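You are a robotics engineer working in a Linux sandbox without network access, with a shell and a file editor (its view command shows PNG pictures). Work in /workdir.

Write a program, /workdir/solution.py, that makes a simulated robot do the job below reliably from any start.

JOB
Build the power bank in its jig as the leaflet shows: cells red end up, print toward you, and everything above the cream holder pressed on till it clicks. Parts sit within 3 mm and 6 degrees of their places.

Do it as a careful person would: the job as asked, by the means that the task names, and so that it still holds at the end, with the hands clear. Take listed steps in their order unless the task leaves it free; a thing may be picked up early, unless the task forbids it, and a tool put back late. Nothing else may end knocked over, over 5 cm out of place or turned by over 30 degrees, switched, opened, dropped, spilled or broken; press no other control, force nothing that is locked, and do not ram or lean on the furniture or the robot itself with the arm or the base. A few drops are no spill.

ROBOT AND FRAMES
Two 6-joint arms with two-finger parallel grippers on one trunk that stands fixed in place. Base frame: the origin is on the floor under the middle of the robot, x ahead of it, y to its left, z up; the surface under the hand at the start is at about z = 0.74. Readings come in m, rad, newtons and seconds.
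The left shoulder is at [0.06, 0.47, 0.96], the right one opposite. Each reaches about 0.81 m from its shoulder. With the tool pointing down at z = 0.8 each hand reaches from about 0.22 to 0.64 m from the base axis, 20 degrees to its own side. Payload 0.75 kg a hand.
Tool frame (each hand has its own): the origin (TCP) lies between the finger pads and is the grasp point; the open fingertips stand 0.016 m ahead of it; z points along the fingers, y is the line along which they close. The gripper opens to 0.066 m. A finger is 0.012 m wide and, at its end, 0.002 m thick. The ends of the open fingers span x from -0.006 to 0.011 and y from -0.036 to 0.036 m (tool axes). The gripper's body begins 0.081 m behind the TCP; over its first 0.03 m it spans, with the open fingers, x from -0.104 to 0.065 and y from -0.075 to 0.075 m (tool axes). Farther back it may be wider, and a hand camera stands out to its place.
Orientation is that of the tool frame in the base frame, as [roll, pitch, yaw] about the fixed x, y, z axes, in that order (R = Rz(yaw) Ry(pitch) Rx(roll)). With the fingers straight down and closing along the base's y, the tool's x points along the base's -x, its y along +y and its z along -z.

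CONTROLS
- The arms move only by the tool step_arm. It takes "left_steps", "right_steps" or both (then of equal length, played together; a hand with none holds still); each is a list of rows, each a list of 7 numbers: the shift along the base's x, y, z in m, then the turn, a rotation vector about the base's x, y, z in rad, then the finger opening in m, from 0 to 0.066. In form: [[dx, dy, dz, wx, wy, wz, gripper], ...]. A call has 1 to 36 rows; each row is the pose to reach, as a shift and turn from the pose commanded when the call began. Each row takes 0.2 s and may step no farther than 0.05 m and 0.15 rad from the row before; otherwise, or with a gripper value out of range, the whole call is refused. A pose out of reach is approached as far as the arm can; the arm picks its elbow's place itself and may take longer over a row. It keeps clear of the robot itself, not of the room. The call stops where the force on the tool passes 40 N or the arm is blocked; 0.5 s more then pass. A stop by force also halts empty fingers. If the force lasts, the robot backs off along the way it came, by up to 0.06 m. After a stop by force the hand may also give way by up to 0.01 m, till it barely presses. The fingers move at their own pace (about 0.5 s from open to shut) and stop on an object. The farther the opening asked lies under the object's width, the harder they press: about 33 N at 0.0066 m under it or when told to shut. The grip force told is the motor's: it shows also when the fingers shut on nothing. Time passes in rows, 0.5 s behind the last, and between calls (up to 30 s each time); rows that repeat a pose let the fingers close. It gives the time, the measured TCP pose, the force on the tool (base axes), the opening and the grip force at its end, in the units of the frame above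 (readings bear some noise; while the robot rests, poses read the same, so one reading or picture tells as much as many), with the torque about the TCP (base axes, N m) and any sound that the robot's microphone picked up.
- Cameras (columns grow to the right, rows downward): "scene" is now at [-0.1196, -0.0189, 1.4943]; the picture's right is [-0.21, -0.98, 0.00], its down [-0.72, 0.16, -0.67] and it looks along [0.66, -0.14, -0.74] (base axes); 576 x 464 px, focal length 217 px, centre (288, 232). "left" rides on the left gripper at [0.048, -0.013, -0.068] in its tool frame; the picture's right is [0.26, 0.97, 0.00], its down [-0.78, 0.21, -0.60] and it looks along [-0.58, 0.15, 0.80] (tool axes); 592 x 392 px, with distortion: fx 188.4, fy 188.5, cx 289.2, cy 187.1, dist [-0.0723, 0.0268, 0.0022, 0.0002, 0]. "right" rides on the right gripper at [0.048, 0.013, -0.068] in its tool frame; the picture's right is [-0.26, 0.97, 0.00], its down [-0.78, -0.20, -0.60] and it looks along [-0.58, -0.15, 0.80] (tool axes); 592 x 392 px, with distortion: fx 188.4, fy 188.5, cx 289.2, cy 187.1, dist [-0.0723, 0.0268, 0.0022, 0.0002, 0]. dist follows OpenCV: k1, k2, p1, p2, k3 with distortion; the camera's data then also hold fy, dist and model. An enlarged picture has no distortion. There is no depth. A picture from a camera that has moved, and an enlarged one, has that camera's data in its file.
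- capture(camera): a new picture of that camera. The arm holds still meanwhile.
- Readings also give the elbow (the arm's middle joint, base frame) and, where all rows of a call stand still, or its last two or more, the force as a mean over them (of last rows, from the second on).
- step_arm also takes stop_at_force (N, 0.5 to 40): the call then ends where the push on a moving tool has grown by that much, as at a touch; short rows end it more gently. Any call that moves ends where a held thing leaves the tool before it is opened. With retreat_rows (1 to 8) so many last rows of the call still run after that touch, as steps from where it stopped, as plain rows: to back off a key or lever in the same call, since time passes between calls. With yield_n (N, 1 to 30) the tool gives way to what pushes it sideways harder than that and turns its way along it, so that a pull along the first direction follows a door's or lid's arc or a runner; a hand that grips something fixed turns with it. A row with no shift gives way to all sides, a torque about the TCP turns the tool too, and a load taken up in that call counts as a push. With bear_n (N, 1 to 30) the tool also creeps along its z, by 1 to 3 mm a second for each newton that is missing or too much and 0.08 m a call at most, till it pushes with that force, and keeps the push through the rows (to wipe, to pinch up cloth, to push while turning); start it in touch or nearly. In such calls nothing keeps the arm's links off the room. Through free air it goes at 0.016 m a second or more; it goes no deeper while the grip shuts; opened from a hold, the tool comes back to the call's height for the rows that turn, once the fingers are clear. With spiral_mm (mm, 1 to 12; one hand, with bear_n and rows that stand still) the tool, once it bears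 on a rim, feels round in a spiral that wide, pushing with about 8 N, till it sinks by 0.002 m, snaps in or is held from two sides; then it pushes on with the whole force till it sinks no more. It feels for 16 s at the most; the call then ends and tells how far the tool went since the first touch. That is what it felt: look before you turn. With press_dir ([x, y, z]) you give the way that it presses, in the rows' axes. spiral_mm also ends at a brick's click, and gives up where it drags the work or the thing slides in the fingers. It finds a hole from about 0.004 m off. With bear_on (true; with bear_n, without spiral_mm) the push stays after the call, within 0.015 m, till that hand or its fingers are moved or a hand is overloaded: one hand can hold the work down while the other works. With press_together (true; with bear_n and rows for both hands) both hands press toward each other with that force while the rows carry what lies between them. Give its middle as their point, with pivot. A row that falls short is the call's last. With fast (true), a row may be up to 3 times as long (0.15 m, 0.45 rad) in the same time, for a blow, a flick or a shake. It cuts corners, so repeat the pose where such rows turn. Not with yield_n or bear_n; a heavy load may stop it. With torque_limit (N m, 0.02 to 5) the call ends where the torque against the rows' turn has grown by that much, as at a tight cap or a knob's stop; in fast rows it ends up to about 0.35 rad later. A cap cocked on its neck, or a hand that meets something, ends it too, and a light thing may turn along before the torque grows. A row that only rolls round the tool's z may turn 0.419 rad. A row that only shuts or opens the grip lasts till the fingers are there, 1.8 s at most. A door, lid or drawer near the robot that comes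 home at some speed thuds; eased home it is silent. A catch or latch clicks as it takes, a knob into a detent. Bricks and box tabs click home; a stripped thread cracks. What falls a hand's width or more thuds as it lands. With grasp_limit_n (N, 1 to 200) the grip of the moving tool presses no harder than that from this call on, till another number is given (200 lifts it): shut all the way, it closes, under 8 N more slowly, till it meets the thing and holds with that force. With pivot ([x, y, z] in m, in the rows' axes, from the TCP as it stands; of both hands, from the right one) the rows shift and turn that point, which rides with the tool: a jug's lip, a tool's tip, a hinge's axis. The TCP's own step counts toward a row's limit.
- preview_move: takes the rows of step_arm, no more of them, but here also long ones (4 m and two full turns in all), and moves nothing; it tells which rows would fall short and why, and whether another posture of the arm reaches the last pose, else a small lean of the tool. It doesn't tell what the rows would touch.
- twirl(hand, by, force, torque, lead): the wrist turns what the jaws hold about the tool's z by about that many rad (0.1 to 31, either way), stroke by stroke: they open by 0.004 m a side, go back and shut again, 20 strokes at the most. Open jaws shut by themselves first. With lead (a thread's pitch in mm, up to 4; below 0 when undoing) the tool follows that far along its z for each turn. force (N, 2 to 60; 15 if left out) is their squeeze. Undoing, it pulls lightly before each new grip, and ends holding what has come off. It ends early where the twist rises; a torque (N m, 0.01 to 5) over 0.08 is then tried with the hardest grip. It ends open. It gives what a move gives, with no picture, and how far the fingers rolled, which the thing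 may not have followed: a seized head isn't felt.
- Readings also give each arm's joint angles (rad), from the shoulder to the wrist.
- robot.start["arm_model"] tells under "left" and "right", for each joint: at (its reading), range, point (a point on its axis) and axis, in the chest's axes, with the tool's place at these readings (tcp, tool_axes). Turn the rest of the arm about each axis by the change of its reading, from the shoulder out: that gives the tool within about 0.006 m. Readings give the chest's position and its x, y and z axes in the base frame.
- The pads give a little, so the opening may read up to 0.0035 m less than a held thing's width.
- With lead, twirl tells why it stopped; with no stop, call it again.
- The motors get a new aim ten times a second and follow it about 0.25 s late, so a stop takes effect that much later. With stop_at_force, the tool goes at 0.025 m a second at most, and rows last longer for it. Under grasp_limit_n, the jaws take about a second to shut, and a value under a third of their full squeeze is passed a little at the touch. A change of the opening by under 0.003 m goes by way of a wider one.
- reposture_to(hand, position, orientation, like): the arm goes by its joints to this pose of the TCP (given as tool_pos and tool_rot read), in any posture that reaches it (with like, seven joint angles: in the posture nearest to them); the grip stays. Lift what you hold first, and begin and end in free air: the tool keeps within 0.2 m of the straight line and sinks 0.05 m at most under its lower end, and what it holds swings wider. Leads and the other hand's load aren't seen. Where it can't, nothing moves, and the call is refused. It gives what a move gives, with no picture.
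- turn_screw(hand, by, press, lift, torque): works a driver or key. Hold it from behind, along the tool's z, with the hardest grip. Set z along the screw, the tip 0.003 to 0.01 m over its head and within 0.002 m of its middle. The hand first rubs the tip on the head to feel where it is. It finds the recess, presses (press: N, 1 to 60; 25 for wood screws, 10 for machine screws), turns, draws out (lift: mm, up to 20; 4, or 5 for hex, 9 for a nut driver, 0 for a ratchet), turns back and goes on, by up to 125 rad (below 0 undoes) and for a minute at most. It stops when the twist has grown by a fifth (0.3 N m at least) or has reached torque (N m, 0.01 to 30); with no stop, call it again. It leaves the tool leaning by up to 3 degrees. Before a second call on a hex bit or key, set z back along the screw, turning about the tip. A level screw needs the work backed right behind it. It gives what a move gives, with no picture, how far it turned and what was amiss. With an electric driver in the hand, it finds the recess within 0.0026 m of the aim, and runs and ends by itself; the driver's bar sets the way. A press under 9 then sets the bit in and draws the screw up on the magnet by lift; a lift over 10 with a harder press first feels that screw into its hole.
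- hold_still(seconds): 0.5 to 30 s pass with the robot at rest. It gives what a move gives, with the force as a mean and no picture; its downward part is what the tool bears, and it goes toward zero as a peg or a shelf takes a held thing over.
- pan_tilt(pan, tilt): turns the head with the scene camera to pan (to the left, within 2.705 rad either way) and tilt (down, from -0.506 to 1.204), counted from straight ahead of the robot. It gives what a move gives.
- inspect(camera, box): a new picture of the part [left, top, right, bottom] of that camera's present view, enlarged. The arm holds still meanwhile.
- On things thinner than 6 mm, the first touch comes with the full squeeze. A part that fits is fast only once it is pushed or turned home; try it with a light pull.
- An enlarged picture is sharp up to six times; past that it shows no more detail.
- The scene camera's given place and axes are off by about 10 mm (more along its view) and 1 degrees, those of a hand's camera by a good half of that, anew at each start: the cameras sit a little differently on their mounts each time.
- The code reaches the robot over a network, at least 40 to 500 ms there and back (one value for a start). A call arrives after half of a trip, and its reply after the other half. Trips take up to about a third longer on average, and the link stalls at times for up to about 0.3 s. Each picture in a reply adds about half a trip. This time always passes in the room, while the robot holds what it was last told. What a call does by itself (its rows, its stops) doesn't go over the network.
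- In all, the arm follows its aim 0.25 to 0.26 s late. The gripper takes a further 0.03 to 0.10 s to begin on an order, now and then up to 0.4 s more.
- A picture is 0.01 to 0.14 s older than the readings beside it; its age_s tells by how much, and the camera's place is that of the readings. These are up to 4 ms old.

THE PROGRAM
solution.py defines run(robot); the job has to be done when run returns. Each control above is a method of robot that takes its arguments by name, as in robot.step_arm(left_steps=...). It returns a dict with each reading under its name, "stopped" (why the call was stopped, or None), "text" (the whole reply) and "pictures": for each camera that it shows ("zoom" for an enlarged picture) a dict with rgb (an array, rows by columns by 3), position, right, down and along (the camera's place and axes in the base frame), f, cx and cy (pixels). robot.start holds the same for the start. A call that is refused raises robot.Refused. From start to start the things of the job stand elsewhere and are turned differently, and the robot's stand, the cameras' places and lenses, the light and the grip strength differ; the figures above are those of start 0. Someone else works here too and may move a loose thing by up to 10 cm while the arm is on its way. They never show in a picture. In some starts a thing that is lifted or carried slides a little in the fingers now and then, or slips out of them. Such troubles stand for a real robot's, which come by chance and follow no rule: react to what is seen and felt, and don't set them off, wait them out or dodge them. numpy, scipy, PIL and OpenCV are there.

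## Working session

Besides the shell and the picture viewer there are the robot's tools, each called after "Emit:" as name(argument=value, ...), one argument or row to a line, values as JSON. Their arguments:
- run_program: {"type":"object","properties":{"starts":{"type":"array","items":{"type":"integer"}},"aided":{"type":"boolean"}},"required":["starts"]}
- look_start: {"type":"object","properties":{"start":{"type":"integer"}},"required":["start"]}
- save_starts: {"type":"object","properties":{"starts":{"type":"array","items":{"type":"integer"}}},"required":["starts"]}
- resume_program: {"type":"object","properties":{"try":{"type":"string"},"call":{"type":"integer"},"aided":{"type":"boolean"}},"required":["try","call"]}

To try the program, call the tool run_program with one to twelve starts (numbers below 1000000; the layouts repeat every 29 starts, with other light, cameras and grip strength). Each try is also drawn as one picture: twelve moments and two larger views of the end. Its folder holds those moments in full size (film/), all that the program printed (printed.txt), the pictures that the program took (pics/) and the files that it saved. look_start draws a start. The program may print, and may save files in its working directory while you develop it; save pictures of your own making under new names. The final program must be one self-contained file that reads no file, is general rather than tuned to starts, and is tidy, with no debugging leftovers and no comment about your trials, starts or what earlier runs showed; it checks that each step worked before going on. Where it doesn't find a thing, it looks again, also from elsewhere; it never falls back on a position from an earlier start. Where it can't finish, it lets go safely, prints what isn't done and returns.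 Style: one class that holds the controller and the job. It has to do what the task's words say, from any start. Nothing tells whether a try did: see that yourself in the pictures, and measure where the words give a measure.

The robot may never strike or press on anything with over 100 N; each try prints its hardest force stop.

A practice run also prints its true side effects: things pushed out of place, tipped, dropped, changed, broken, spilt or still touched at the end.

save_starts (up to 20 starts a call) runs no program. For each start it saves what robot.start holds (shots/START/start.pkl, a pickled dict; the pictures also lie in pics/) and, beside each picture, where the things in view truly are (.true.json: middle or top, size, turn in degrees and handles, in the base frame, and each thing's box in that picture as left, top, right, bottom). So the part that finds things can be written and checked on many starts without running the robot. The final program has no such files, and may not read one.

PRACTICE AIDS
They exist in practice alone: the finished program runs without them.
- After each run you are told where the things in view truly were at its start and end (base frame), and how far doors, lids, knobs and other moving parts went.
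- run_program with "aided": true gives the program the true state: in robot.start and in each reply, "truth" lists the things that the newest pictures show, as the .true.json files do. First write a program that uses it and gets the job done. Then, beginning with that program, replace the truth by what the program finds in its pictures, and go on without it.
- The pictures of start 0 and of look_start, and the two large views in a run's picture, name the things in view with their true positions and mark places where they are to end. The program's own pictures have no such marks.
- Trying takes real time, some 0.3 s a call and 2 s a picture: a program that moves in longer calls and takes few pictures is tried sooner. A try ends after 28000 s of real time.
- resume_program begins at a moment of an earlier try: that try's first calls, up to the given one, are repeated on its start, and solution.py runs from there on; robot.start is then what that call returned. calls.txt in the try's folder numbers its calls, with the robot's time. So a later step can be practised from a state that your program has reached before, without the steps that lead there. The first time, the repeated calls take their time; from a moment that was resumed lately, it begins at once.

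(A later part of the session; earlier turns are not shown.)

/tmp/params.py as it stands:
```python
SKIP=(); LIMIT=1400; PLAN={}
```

```bash
cd /workdir/src; cat i_survey.py; cat ../dev/go.sh; cat ../dev/rec.py | head -90
```

```text
    # ------------------------------------------------------------ finding the parts

    def balance(self, pic):
        """Learns a camera's colour cast from the mat in a picture."""
        points = np.insert(np.mgrid[-0.39:0.39:0.01, -0.2:0.1:0.01].reshape(2, -1).T, 2, 0, axis=1)
        pixels = project(pic, points)[0]
        seen = in_view(pic, pixels)
        seen[seen] = ~hidden(points[seen], pic.pose[:3, 3], np.vstack([pic.blockers, placed((FIXTURES, EYE)).planes]))
        if seen.any():
            self.mat_colours[pic.name] = np.vstack([self.mat_colours.get(pic.name, np.zeros((0, 3))), lookup(pic.smooth, pixels[seen])])

    def explain(self, pic, but=None):
        """Tells a picture what is known to be in it, but for one thing."""
        known = self.lying(but) + [(BASE, EYE)]
        pic.gain = np.float32(MAT_COLOUR / np.median(self.mat_colours.get(pic.name, [MAT_COLOUR]), axis=0))
        pic.blockers = placed(*pic.hands, *known, (FIXTURES, EYE), (PLATFORM, self.room)).planes
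        pic.cover = about(spread(1.5 * MM, 0.003), EYE, -0.1 * Y)
        pic.expected[:] = 0
        expect(pic, MAT, EYE)
        pic.expected |= np.uint16(2) * (cv2.erode(pic.expected, np.ones((13, 13))) == 0)
        for body, m in known + [(FIXTURES, EYE)]:
            expect(pic, body, m)
        for body, m in pic.hands + [(WALLS, EYE), (PLATFORM, self.room)]:
            expect(pic, body, m, True)
        return pic

    def overview(self):
        """Pictures of the whole table from the scene camera."""
        for arm in self.arms:
            self.park(arm)
        return [self.look(None, box_corners((self.midline + x, -0.13, 0.01), (0.2, 0.27, 0.02))) for x in (-0.34, 0, 0.34)]

    def peer(self, points, facing=Z, but=None, sights=None):
        """A near picture of some points, if may be from the side that they face, by a hand that stays high over the table."""
        middle, options = points.mean(0), []
        hiders, solids = placed(*self.lying(but), (BASE, EYE), (PLATFORM, self.room)).planes, self.obstacles()
        nearest = max(0.19, 1.1 * np.ptp(points, axis=0).max())
        for arm in self.arms:
            joints = np.vstack([self.vantages(arm, middle, nearest + more, (0, 65 * DEG), 700) for more in (0, 0.04, 0.09, 0.16)])
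            tools = self.tool(arm, joints)
            eyes = (tools @ arm.eye)[:, :3, 3]
            costs = 12 * np.linalg.norm(eyes - middle, axis=1) - 5 * unit(eyes - middle) @ facing + 0.2 * np.abs(joints - arm.joints).sum(1)
            best = cheapest(np.where(carry(tools, SKIN[::4, :3])[..., 2].min(1) > 0.105, costs, np.inf), 60)
            best = best[self.arm_gaps(arm, joints[best], solids) > 0.015] if len(best) else best
            options += [(costs[i] + 6 * hidden(points if sights is None else sights, eyes[i], hiders).mean(), arm, joints[i]) for i in best]
        if not options:
            raise Snag("no camera gets near enough")
        _, arm, joints = min(options, key=lambda option: option[0])
        self.park(self.other(arm))
        self.travel(arm, joints)
        return self.look(arm, points)

    def loose(self, part=None):
        return [thing for thing in self.things if not thing.seated and part in (None, thing.part)]

    def missing(self):
        return [part for part in PARTS if sum(thing.part is part for thing in self.things) < len(part.seats)]

    def forget(self, thing):
        self.things = [each for each in self.things if each is not thing]
        self.last_seen[thing.part.name] = thing.pose[:3, 3]

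    def recognise(self, pics, more=()):
        """Looks in some pictures for the missing parts, with more pictures to bear them out.

        It adds those that it is sure of to the things, and tells the doubtful ones, the likeliest first."""
        grids, doubts, views = [], [], [self.explain(pic) for pic in (*pics, *more)]
        for pic in pics:
            pixels = np.moveaxis(np.mgrid[1:pic.size[1] - 1:2, 1:pic.size[0] - 1:2][::-1], 0, -1).astype(float)
            spots = ray_to_level(pic, pixels, 0.01)
            near = ((spots[..., :2] > AREA[0]) & (spots[..., :2] < AREA[1])).all(-1)
            grids.append(Record(pic=pic, pixels=pixels, spots=spots, near=near, like=likeness(pic.smooth[1:-1:2, 1:-1:2] * pic.gain)))
        for colour in ("slate", "cream", "teal", "red", "green", "black", "orange", "white"):
            kinds, tried = [part for part in PARTS if part.colour == colour], []
            size = min(part.size.max() for part in kinds)
            least = np.inf if len(kinds) > 1 else 1.25
            while len(tried) < 3 + 4 * (least == np.inf) and any(part.colour == colour for part in self.missing()):
                strength, first, pixel, spot = max((blob(grid, colour, size, tried) for grid in grids), key=lambda seed: seed[0])
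                if strength < 0.07:
                    break
                seeing = [first] + [pic for pic in views if pic is not first and in_view(pic, project(pic, spot)[0], -20)][:2]
                found = max((identify(part, seeing, pixel) for part in kinds), key=lambda each: each.score)
                print("    ", first.name, colour, "%.2f" % strength, (spot * 1e3).round(), "%.2f" % found.score, found.part.name if found.score else "")  #D
                if found.score < least:
                    tried.append(spot)
                    doubts.append(found)
                    continue
                self.things.append(found)
                for pic in views:
                    expect(pic, found.part.shape, found.pose)
                    pic.blockers = np.vstack([pic.blockers, placed((found.part.shape, found.pose)).planes])
        return sorted((doubt for doubt in doubts if doubt.score > 0.5), key=lambda doubt: -doubt.score)

    def scrutinise(self, guess, scene):
        """What a guess turns out to be from near by, and the picture that shows it."""
        part, middle = guess.part, carry(guess.pose, guess.part.middle)
        pic = self.peer(box_corners(middle, part.size.max() / 2 + np.array([0.02, 0.02, 0])), unit(Z - 0.5 * unit(middle * [1, 1, 0] + 0.6 * Y)), guess)
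        views = [self.explain(each, guess) for each in [pic] + scene if in_view(each, project(each, middle)[0], 10)][:2]
        options = [identify(kind, views, project(views[0], middle)[0]) for kind in PARTS if kind.colour == part.colour and views]
        return max([judge(part, guess.pose, views, spread(3 * MM, 0.06))] + options, key=lambda each: each.score), pic

    def clear_up(self, doubts, scene):
        """Takes a near look at doubtful things while parts of their colour are missing."""
        for guess in doubts:
            if any(part.colour == guess.part.colour for part in self.missing()) and self.is_vacant(guess):
                found = self.scrutinise(guess, scene)[0]
                print("   doubt", guess.part.name, "%.2f" % guess.score, (guess.pose[:3, 3] * 1e3).round(), found.part.name, "%.2f" % found.score)  #D
                if found.score > (1.1 if found.part.colour == "white" else 0.85) and self.is_vacant(found):
                    self.things.append(found)

    def is_vacant(self, guess):
        """Whether no known thing lies where a guess has its middle."""
        return distances(carry(guess.pose, guess.part.middle), placed(*self.lying())) > 0.3 * min(guess.part.size.min(), 0.02)

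    def check_things(self, pics):
        """Forgets the loose things that the pictures no longer show where they were."""
        for thing in self.loose():
            middle = carry(thing.pose, thing.part.middle)
            views = [self.explain(pic, thing) for pic in pics if in_view(pic, project(pic, middle)[0], 10)][:1]
            check = judge(thing.part, thing.pose, views, spread(MM, 0.02))
            if check.seen > 0.4 and check.score < 0.6 and not self.on_stack(thing):
                print("   gone", thing.part.name, "%.2f" % check.score)  #D
                self.forget(thing)

    def search_for(self, part, scene):
        """Goes over the table with the hands' cameras till a part is found, first where it was lost or may be hidden."""
        spots = np.insert(np.mgrid[-0.52:0.53:0.02, -0.44:0.15:0.02].reshape(2, -1).T, 2, 0.005, axis=1)
        solids = placed(*self.lying(), (BASE, EYE), (FIXTURES, EYE))
        spots = spots[distances(spots, solids) > 2 * MM]
        wanted = 1.0 + 20 * hidden(spots, scene[0].pose[:3, 3], self.explain(scene[0]).blockers)
        wanted *= 1 + 3 * (np.linalg.norm(spots - self.last_seen.get(part.name, Z), axis=1) < 0.13)
        near = np.abs(spots[:, None] - spots).max(2) < 0.105
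        for _ in range(30):
            if self.loose(part) or not wanted.any():
                break
            best = ((near @ wanted) * (wanted > 0)).argmax()
            group = near[best] & (wanted >= wanted[near[best]].max())
            try:
                pic = self.peer(np.vstack([spots[group] + side * 0.02 for side in (-X - Y, X + Y)]), sights=spots[group])
                self.clear_up([guess for guess in self.recognise([pic], scene) if guess.part.colour == part.colour], scene)
                wanted[in_view(pic, project(pic, spots)[0], 10) & ~hidden(spots, pic.pose[:3, 3], pic.blockers) & near[best]] = 0
            except Snag:
                wanted[group] = 0
            wanted[best] = 0
            wanted[group] //= 4

    def survey(self, part):
        """Brings the knowledge of the loose things up to date, and searches hard for a part that is needed now."""
        for looks_left in (2, 1, 0):
            scene = self.overview()
            self.check_things(scene)
            if not looks_left or not self.missing() or len(self.things) >= self.most_found and self.loose(part):
                break
            self.clear_up(self.recognise(scene), scene)
        self.search_for(part, scene)
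        self.most_found = len(self.things)
        return scene

    def examine(self, thing, scene):
        """Makes sure from near by how a thing lies."""
        part, middle = thing.part, carry(thing.pose, thing.part.middle)
        found, pic = self.scrutinise(thing, scene)
        print("   examined", part.name, "%.2f" % found.score, (offset(thing.pose, found.pose) * 1e3).round(1), "tilt %.0f" % (np.arccos(found.pose[2, 2]) / DEG))  #D
        if found.score < 0.75 or found.part is not part:
            self.forget(thing)
            raise Snag("the %s is not where it was" % part.name)
        thing.pose, thing.cover, thing.faced = found.pose, found.cover, False
        self.face(thing, pic)
        if part is SHELL:
            for m in sorted((thing.pose, thing.pose @ HALF_TURN), key=lambda m: m[:3, 1] @ unit(middle - self.arms[int(middle[0] < self.midline)].base[:3, 3]), reverse=True):
                if not thing.faced:
                    self.face(thing, self.explain(self.peer(carry(m, box_corners((0, -0.038, 0.05), (0.04, 0, 0.025))), -m[:3, 1], thing), thing))

    def face(self, thing, pic):
        """Tells a thing's pose from its twin that has the same outline, if the picture shows which is which."""
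        right = faces_right(thing.part, thing.pose, pic) if thing.part.twin is not None and not thing.faced else None
        if right is not None:
            thing.faced = True
            self.put(thing, thing.pose if right else thing.pose @ thing.part.twin)
#!/bin/bash
# go.sh exp.py 'python lines'
cd /workdir/src; echo "$2" > /tmp/params.py; python3 build.py ../dev/rec.py ../dev/hand0.py ../dev/$1 /tmp/params.py; cd ..; python3 -c "import solution"; date
# ---- development recorder (never part of the final file)
import pickle, time, traceback, os, copy
np.set_printoptions(linewidth=220, suppress=True, precision=3)
import builtins
LOG = []
def print(*a, **k):
    with open('log.txt', 'a') as f: builtins.print(*a, **k, file=f)
def tell(*a):
    print(*a); builtins.print(*a)
KIND = {p.name: p for p in PARTS}
class Recorder:
    def __init__(s, robot):
        s.r = robot; s.start = robot.start; s.Refused = robot.Refused; s.log = []; s.n = 0; s.npic = 0; s.job = None; s.t0 = time.time(); s.views = []
    def __getattr__(s, name):
        def f(**kw):
            try: r = getattr(s.r, name)(**kw)
            except s.Refused as e:
                s.log.append(dict(call=name, kw=kw, n=s.n, refused=str(e))); print('REFUSED', name, str(e)[:40 if name == 'reposture_to' else 200]); raise
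            s.n += 1
            e = {k: v for k, v in r.items() if k != 'pictures'}; e.update(call=name, kw=kw, n=s.n); s.log.append(e); s.last = r
            for k in r:
                if 'sound' in k or 'heard' in k: print('  SOUND', s.n, k, r[k])
            if r.get('stopped'): print('  STOPPED', s.n, r['stopped'])
            return r
        return f
def save_view(job, pic, arm):
    n = job.robot.n
    cv2.imwrite('v%04d.png' % n, pic.rgb[..., ::-1])
    job.robot.views.append(dict(n=n, f=pic.f, centre=pic.centre, pose=pic.pose.copy(), blockers=pic.blockers, arm=arm.name if arm else None,
        tools={a.name: job.tool(a) for a in job.arms}, openings={a.name: a.opening for a in job.arms}))
    pic.n = n
def checkpoint(job, name=None):
    state = {k: v for k, v in job.__dict__.items() if k != 'robot'}
    for t in job.things: t.part = t.part.name
    pickle.dump(state, open('state_%04d.pkl' % job.robot.n, 'wb'))
    for t in job.things: t.part = KIND[t.part]
    if name != 'quiet': print('checkpoint', job.robot.n, name or '', 'real %.0f s' % (time.time() - job.robot.t0))
def restore(job, path):
    job.__dict__.update(pickle.load(open(path, 'rb'))); job.robot.n = int(path[-8:-4])
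    for t in job.things: t.part = KIND[t.part]
    job.note(job.robot.start)
class Dev(PowerBankBuilder):
    def trace(self, tag, found, before, frame=None, at=None):
        after = frame if found is None else found.pose
        step = offset(before, after)
        if at is not None:
            step[:3] = carry(after, at) - at
        if found is None:
            step[:3] = carry(after, PAD) - carry(before, PAD)
        elif frame is not None:
            step = (step.reshape(2, 3) @ frame[:3, :3]).ravel()
        print("   %d %s" % (self.robot.n, tag), "" if found is None else "%.2f/%d" % (found.match, found.seen), (step[:3] * 1e3).round(1), (step[3:] * 1e3).round(),
              "" if found is None else "sd %s %s" % ((np.sqrt(np.diag(found.cover))[:3] * 1e3).round(1), (np.sqrt(np.diag(found.cover))[3:] * 1e3).round()))
    def look(self, arm, points=None):
        pic = super().look(arm, points); save_view(self, pic, arm); checkpoint(self, 'quiet'); return pic
def develop(robot, f, cls=None):
    R = Recorder(robot); job = (cls or Dev)(R)
    try: f(job)
    except Exception as e: tell('EXC', repr(e)[:300], ' <- '.join('%s:%d' % (fr.name, fr.lineno) for fr in traceback.extract_tb(e.__traceback__)[::-1][:8]))
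    finally: pickle.dump((R.log, R.views), open('log.pkl', 'wb')); tell('calls', R.n, 'pics', len(R.views), 'real %.0f s' % (time.time() - R.t0), 'cpu %.0f' % time.process_time())
def tl(az, tilt, roll=0):
    """tool rotation: z tilted from straight down toward azimuth az (station frame); roll 0 = camera on the inner side"""
    return turn(Z * az * DEG) @ turn(Y * (180 - tilt) * DEG) @ turn(Z * roll * DEG)
def at_pad(rot, p): return pose(rot, np.array(p) * MM - rot @ PAD)
def goto(job, arm, T):
    S = job.postures(arm, T); S = S[leeway(S) > 0.02]
    if not len(S): raise Snag('no ik %s' % T[:3, 3])
    job.swing(arm, S[np.abs(S - arm.joints).sum(1).argmin()])
def miss(job, arm, T): return ((carry(job.tool(arm), PAD) - carry(T, PAD)) * 1e3).round(2), (offset(T, job.tool(arm))[3:] * 1e3).round(0)
```

```bash
cd /workdir/runs; for s in 0 2 4 5 7 8 10 12 14; do echo "--- $s"; awk '/^== button/{f=1} /^== plug/{f=0} f' 035_start$s/log.txt | grep "press tilt\|  F \|SOUND\|seated\|sunk\|peck" | head -24 | cut -c1-130; done
```

```text
--- 0
   peck 1056 [0. 0.] 0.7 [-1.3 -0.2 14.7] [0.6 0.2 4.4] [-16. -15.  -4.] [13.7, 8.8, -0.7]
   sunk [0.5 0.4 4.6] [-2.  3. -6.] [13.8, 8.4, -2.5]
   seated 0.96 [ 0.2  0.1  3.4 -3.  10.8 -0. ]
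   press tilt 33 roll 0 touch [-1.6 -0.2 -0.2]
    F 3 [-0.8 -1.1 -1.3] [-2.1, -0.6, 7.2]
    F 6 [-0.3 -1.7 -2.1] [-7.0, -4.5, 8.9]
    F 9 [-0.2 -1.7 -2.9] [5.2, 3.8, 7.7]
  SOUND 1071 heard snap, pop, pop
    F 12 [ 1.4 -3.2 -7.1] [6.9, 5.9, 13.8]
  SOUND 1072 heard pop
  SOUND 1073 heard snap
   seated 0.86 [-0.5 -0.1  1.9  9.9 -6.1  0. ]
   press tilt 33 roll 0 touch [-0.8  2.  -0.1]
    F 3 [ 0.  1. -3.] [4.4, 2.1, 6.4]
  SOUND 1082 heard snap
    F 6 [-0.3  1.2 -1.6] [4.8, 1.7, 9.2]
  SOUND 1083 heard pop
    F 9 [ 1.  -0.7 -4.2] [-0.3, -1.0, 9.5]
    F 12 [ 1.1 -1.  -4.6] [1.8, -0.4, 12.5]
  SOUND 1085 heard pop
    F 15 [ 4.6 -2.6 -9.7] [3.6, 0.3, 15.6]
    F 18 [ 4.9 -2.7 -9.9] [11.0, 5.3, 17.3]
   seated 0.62 [ 3.1 -7.3  3.1 65.9  3.5 33.9]
   seated 0.64 [  -1.3    0.4   -2.2   70.3 -123.3   26.2]
--- 2
   peck 850 [0. 0.] 0.9 [-2.4 -0.4 13.7] [0.6 0.4 2.3] [-21. -14.   7.] [14.8, 10.4, -2.0]
   sunk [0.7 0.4 2.3] [-1.  0. -1.] [14.7, 9.4, -1.5]
   seated 0.97 [-0.1  0.2  3.1 -3.2  1.6 -0. ]
   press tilt 25 roll 0 touch [-2.   1.2 -1.3]
  SOUND 863 heard snap
    F 3 [-1.2  0.5 -2.6] [-5.9, -3.6, 6.4]
   seated 0.85 [-0.  -0.  -0.  -1.9 -0.3  0.7]
--- 4
   peck 916 [0. 0.] 0.7 [-1.4 -0.4 15.1] [-0.3  0.2  5.1] [-19. -10.   1.] [13.9, 8.2, -2.4]
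   sunk [-0.  -0.3  4.8] [ 2.  5. -0.] [14.4, 8.1, -2.0]
   seated 0.85 [  0.    0.8   3.7 -16.9   2.8   0. ]
   press tilt 25 roll 0 touch [-0.2  0.5  0.2]
    F 3 [ 0.9 -0.9 -4.9] [3.0, 1.5, 7.6]
    F 6 [ 1.1 -1.6 -5.5] [4.9, 3.0, 10.1]
    F 9 [ 1.7 -2.4 -5.8] [-0.1, -1.3, 8.9]
    F 12 [ 1.8 -2.6 -6.1] [1.6, -0.1, 12.1]
   seated 0.66 [ 0.2  0.  -0.5  0.9  3.7  0.1]
   press tilt 25 roll 0 touch [-0.4  0.9  0.6]
  SOUND 941 heard snap
    F 3 [-0.1  1.4 -0.4] [3.6, 2.7, 9.1]
  SOUND 943 heard pop
   seated 0.82 [ 0.4  0.3  0.4 -2.8  1.3 -0.6]
   press tilt 25 roll 0 touch [ 0.5 -0.4 -0.6]
    F 3 [ 0.7 -0.1 -1. ] [0.7, -0.4, 7.8]
    F 6 [ 0.7 -0.6 -1.5] [-8.7, -6.9, 9.5]
    F 9 [ 0.5 -0.6 -1.9] [3.9, 1.3, 13.7]
  SOUND 953 heard pop, pop
    F 12 [ 1.7 -1.3 -3.2] [-0.3, -0.2, 13.9]
    F 15 [ 1.7 -2.  -3.6] [0.4, -0.4, 18.2]
    F 18 [ 2.2 -2.8 -4.2] [-4.3, -3.0, 18.1]
    F 21 [ 2.1 -3.  -4.4] [10.0, 6.5, 22.8]
    F 24 [ 2.8 -3.6 -4.8] [-4.4, -3.0, 21.1]
--- 5
   peck 869 [0. 0.] 0.9 [-1.5  0.6 14.9] [0.  1.  3.9] [-19. -13.  -3.] [14.2, 8.6, -0.5]
   sunk [-0.4  1.2  4.2] [-4. -1.  3.] [14.9, 8.5, -1.5]
   seated 0.97 [ 0.1  0.1  3.6 -1.8  7.  -0. ]
   press tilt 33 roll 0 touch [ 0.3  0.6 -0.1]
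  SOUND 879 heard snap
    F 3 [ 0.7  1.1 -1.1] [3.9, 2.3, 9.5]
   seated 0.79 [-0.  -0.1 -0.   2.4  2.1  0. ]
--- 7
   peck 880 [0. 0.] 0.8 [-1.3 -0.4 14.2] [ 0.  -0.2  4. ] [-17. -11.  -1.] [13.1, 9.1, -1.2]
   sunk [ 0.1 -0.3  4.1] [-2. -0. -2.] [12.6, 9.0, -2.1]
   seated 0.89 [ 0.2  0.1  3.2 -0.8 10.8  0. ]
   press tilt 25 roll 0 touch [-0.8  2.4 -0.5]
  SOUND 893 heard snap
    F 3 [-0.4  1.8 -2. ] [9.9, 5.0, 9.8]
   seated 0.85 [-0.1 -0.1  0.2  2.1 -0.4 -0.1]
--- 8
   peck 812 [0. 0.] 2.6 [ 0.2  0.1 16. ] [0.7 0.3 8.6] [-15. -12.  -0.] [11.2, 7.8, 2.6]
   peck 819 [-0.2 -0.2] 1.4 [-1.2 -0.8 16. ] [ 0.6 -0.6  4.2] [-13. -11.   2.] [15.0, 9.4, -1.0]
   sunk [ 0.8 -0.6  3.9] [1. 2. 2.] [15.7, 9.3, -0.7]
   seated 0.94 [  0.2   0.7   3.4 -15.9  10.    0. ]
   press tilt 33 roll 0 touch [-0.9  1.   0.1]
  SOUND 829 heard snap
    F 3 [-0.4  1.1 -1.4] [1.9, -0.9, 8.4]
   seated 0.88 [ 0.1  0.1  0.4  5.   1.3 -0.2]
--- 10
   peck 944 [0. 0.] 0.9 [-1.9  0.3 16.5] [ 0.8 -0.3  5.7] [-17. -11.  -2.] [12.9, 8.1, 0.4]
   sunk [0.7 0.  5.5] [3. 3. 3.] [13.4, 6.7, -1.0]
   seated 0.96 [ 0.1  0.2  3.6 -3.7  6.4  0. ]
   press tilt 25 roll 0 touch [-0.6  0.8 -0.8]
  SOUND 954 heard snap
    F 3 [-0.1  0.3 -2.5] [2.7, 1.2, 10.6]
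   seated 0.85 [-0.1 -0.1 -0.1  1.3 -1.9  0.1]
--- 12
   peck 945 [0. 0.] 0.5 [-1.5 -0.1 14.7] [ 1.  -0.1  6.9] [-18.  -8.   0.] [-0.5, -2.4, 6.6]
   peck 950 [0.  0.2] 0.5 [-1.7  0.3 15.6] [0.9 0.3 7. ] [-13. -10.   6.] [-2.8, -1.8, 5.8]
   peck 955 [ 0.  -0.8] 0.8 [-2.  -1.4 14. ] [ 2.3 -0.9  9.8] [-11.  -4.   1.] [-0.7, -2.0, 6.9]
   peck 963 [ 0.  -0.5] 0.5 [-2.  -0.2 13.5] [ 0.8 -1.1  5.4] [-15. -12.  -3.] [1.8, 1.2, 3.4]
   sunk [ 0.3 -0.1  6.7] [1. 3. 3.] [1.0, -0.2, 2.3]
   peck 968 [0.  0.8] 0.5 [-2.   1.1 14.8] [2.2 1.5 8.4] [-13.  -7.   0.] [1.9, 1.8, 5.2]
   peck 972 [0.  0.5] 0.6 [-1.7  0.1 13.8] [ 0.9 -1.2  5.4] [-18. -14.  -0.] [0.2, 0.4, 4.1]
   sunk [ 0.1 -0.5  5.8] [ 0. -1. -0.] [2.4, 1.8, 2.4]
   seated 0.91 [-0.3 -0.5  2.6 -0.3  4.6  0.2]
   press tilt 33 roll 0 touch [-1.1  1.1  1.1]
    F 3 [-1.1  0.6  0.6] [2.2, 1.2, 7.7]
  SOUND 983 heard snap, pop
    F 6 [ 0.1 -0.3 -2.3] [-3.2, -2.4, 9.1]
    F 9 [ 0.1 -0.4 -2.6] [6.9, 4.2, 12.2]
    F 12 [-0.1 -1.2 -3.3] [2.2, 0.7, 13.4]
   seated 0.80 [-0.   0.   1.2  1.1  1.1  0.6]
   press tilt 33 roll 0 touch [-0.1  0.9 -0.6]
    F 3 [-0.   1.3 -2.4] [5.1, 3.3, 8.9]
    F 6 [ 0.1  0.9 -2.5] [5.9, 3.5, 9.9]
    F 9 [ 0.5  0.5 -2.5] [5.6, 5.1, 12.6]
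  SOUND 997 heard pop
    F 12 [ 1.3 -0.6 -3.4] [-0.6, 1.0, 14.2]
  SOUND 998 heard pop
    F 15 [ 1.6 -1.  -3.9] [5.1, 2.8, 15.7]
--- 14
   peck 874 [0. 0.] 1.5 [-2.1  1.  12.5] [ 0.4 -0.1  3. ] [-16. -18.  -2.] [15.0, 10.2, -0.7]
   seated 0.97 [ 0.1 -0.4  2.9 11.8  7.6 -0. ]
   press tilt 33 roll 0 touch [-0.1  0.5  0.3]
    F 3 [ 0.2  0.5 -0.2] [-0.7, 0.0, 7.8]
  SOUND 884 heard snap
    F 6 [ 0.4  0.3 -1.2] [-0.5, 0.2, 9.4]
  SOUND 885 heard pop
   seated 0.84 [ 0.2  0.1  1.5 -2.   0.2  0.3]
   press tilt 33 roll 0 touch [-0.6  0.5 -1.3]
    F 3 [-0.3  0.4 -1.5] [1.3, 1.2, 6.0]
    F 6 [-0.1  0.4 -2.1] [2.0, 2.5, 11.7]
    F 9 [ 0.1 -0.8 -2.5] [-0.2, 0.0, 10.3]
  SOUND 896 heard pop
    F 12 [ 1.  -1.5 -3.6] [9.9, 6.1, 13.9]
  SOUND 897 heard pop
    F 15 [ 1.5 -2.  -3.9] [6.2, 3.9, 16.1]
    F 18 [ 1.7 -2.5 -3.9] [4.0, 2.5, 17.7]
   seated 0.80 [-0.1 -0.2  0.3  4.9 -1.1  0. ]
   press tilt 41 roll 0 touch [-1.1  1.2  4.1]
    F 3 [-1.1  1.4  4.1] [0.1, -0.9, 10.2]
    F 6 [-1.   1.3  3.9] [-6.0, -3.1, 12.1]
    F 9 [-0.7  1.   3.8] [4.2, 3.9, 14.2]
  SOUND 911 heard snap
    F 12 [-0.4  0.7  2.9] [-1.5, -0.2, 16.3]
```

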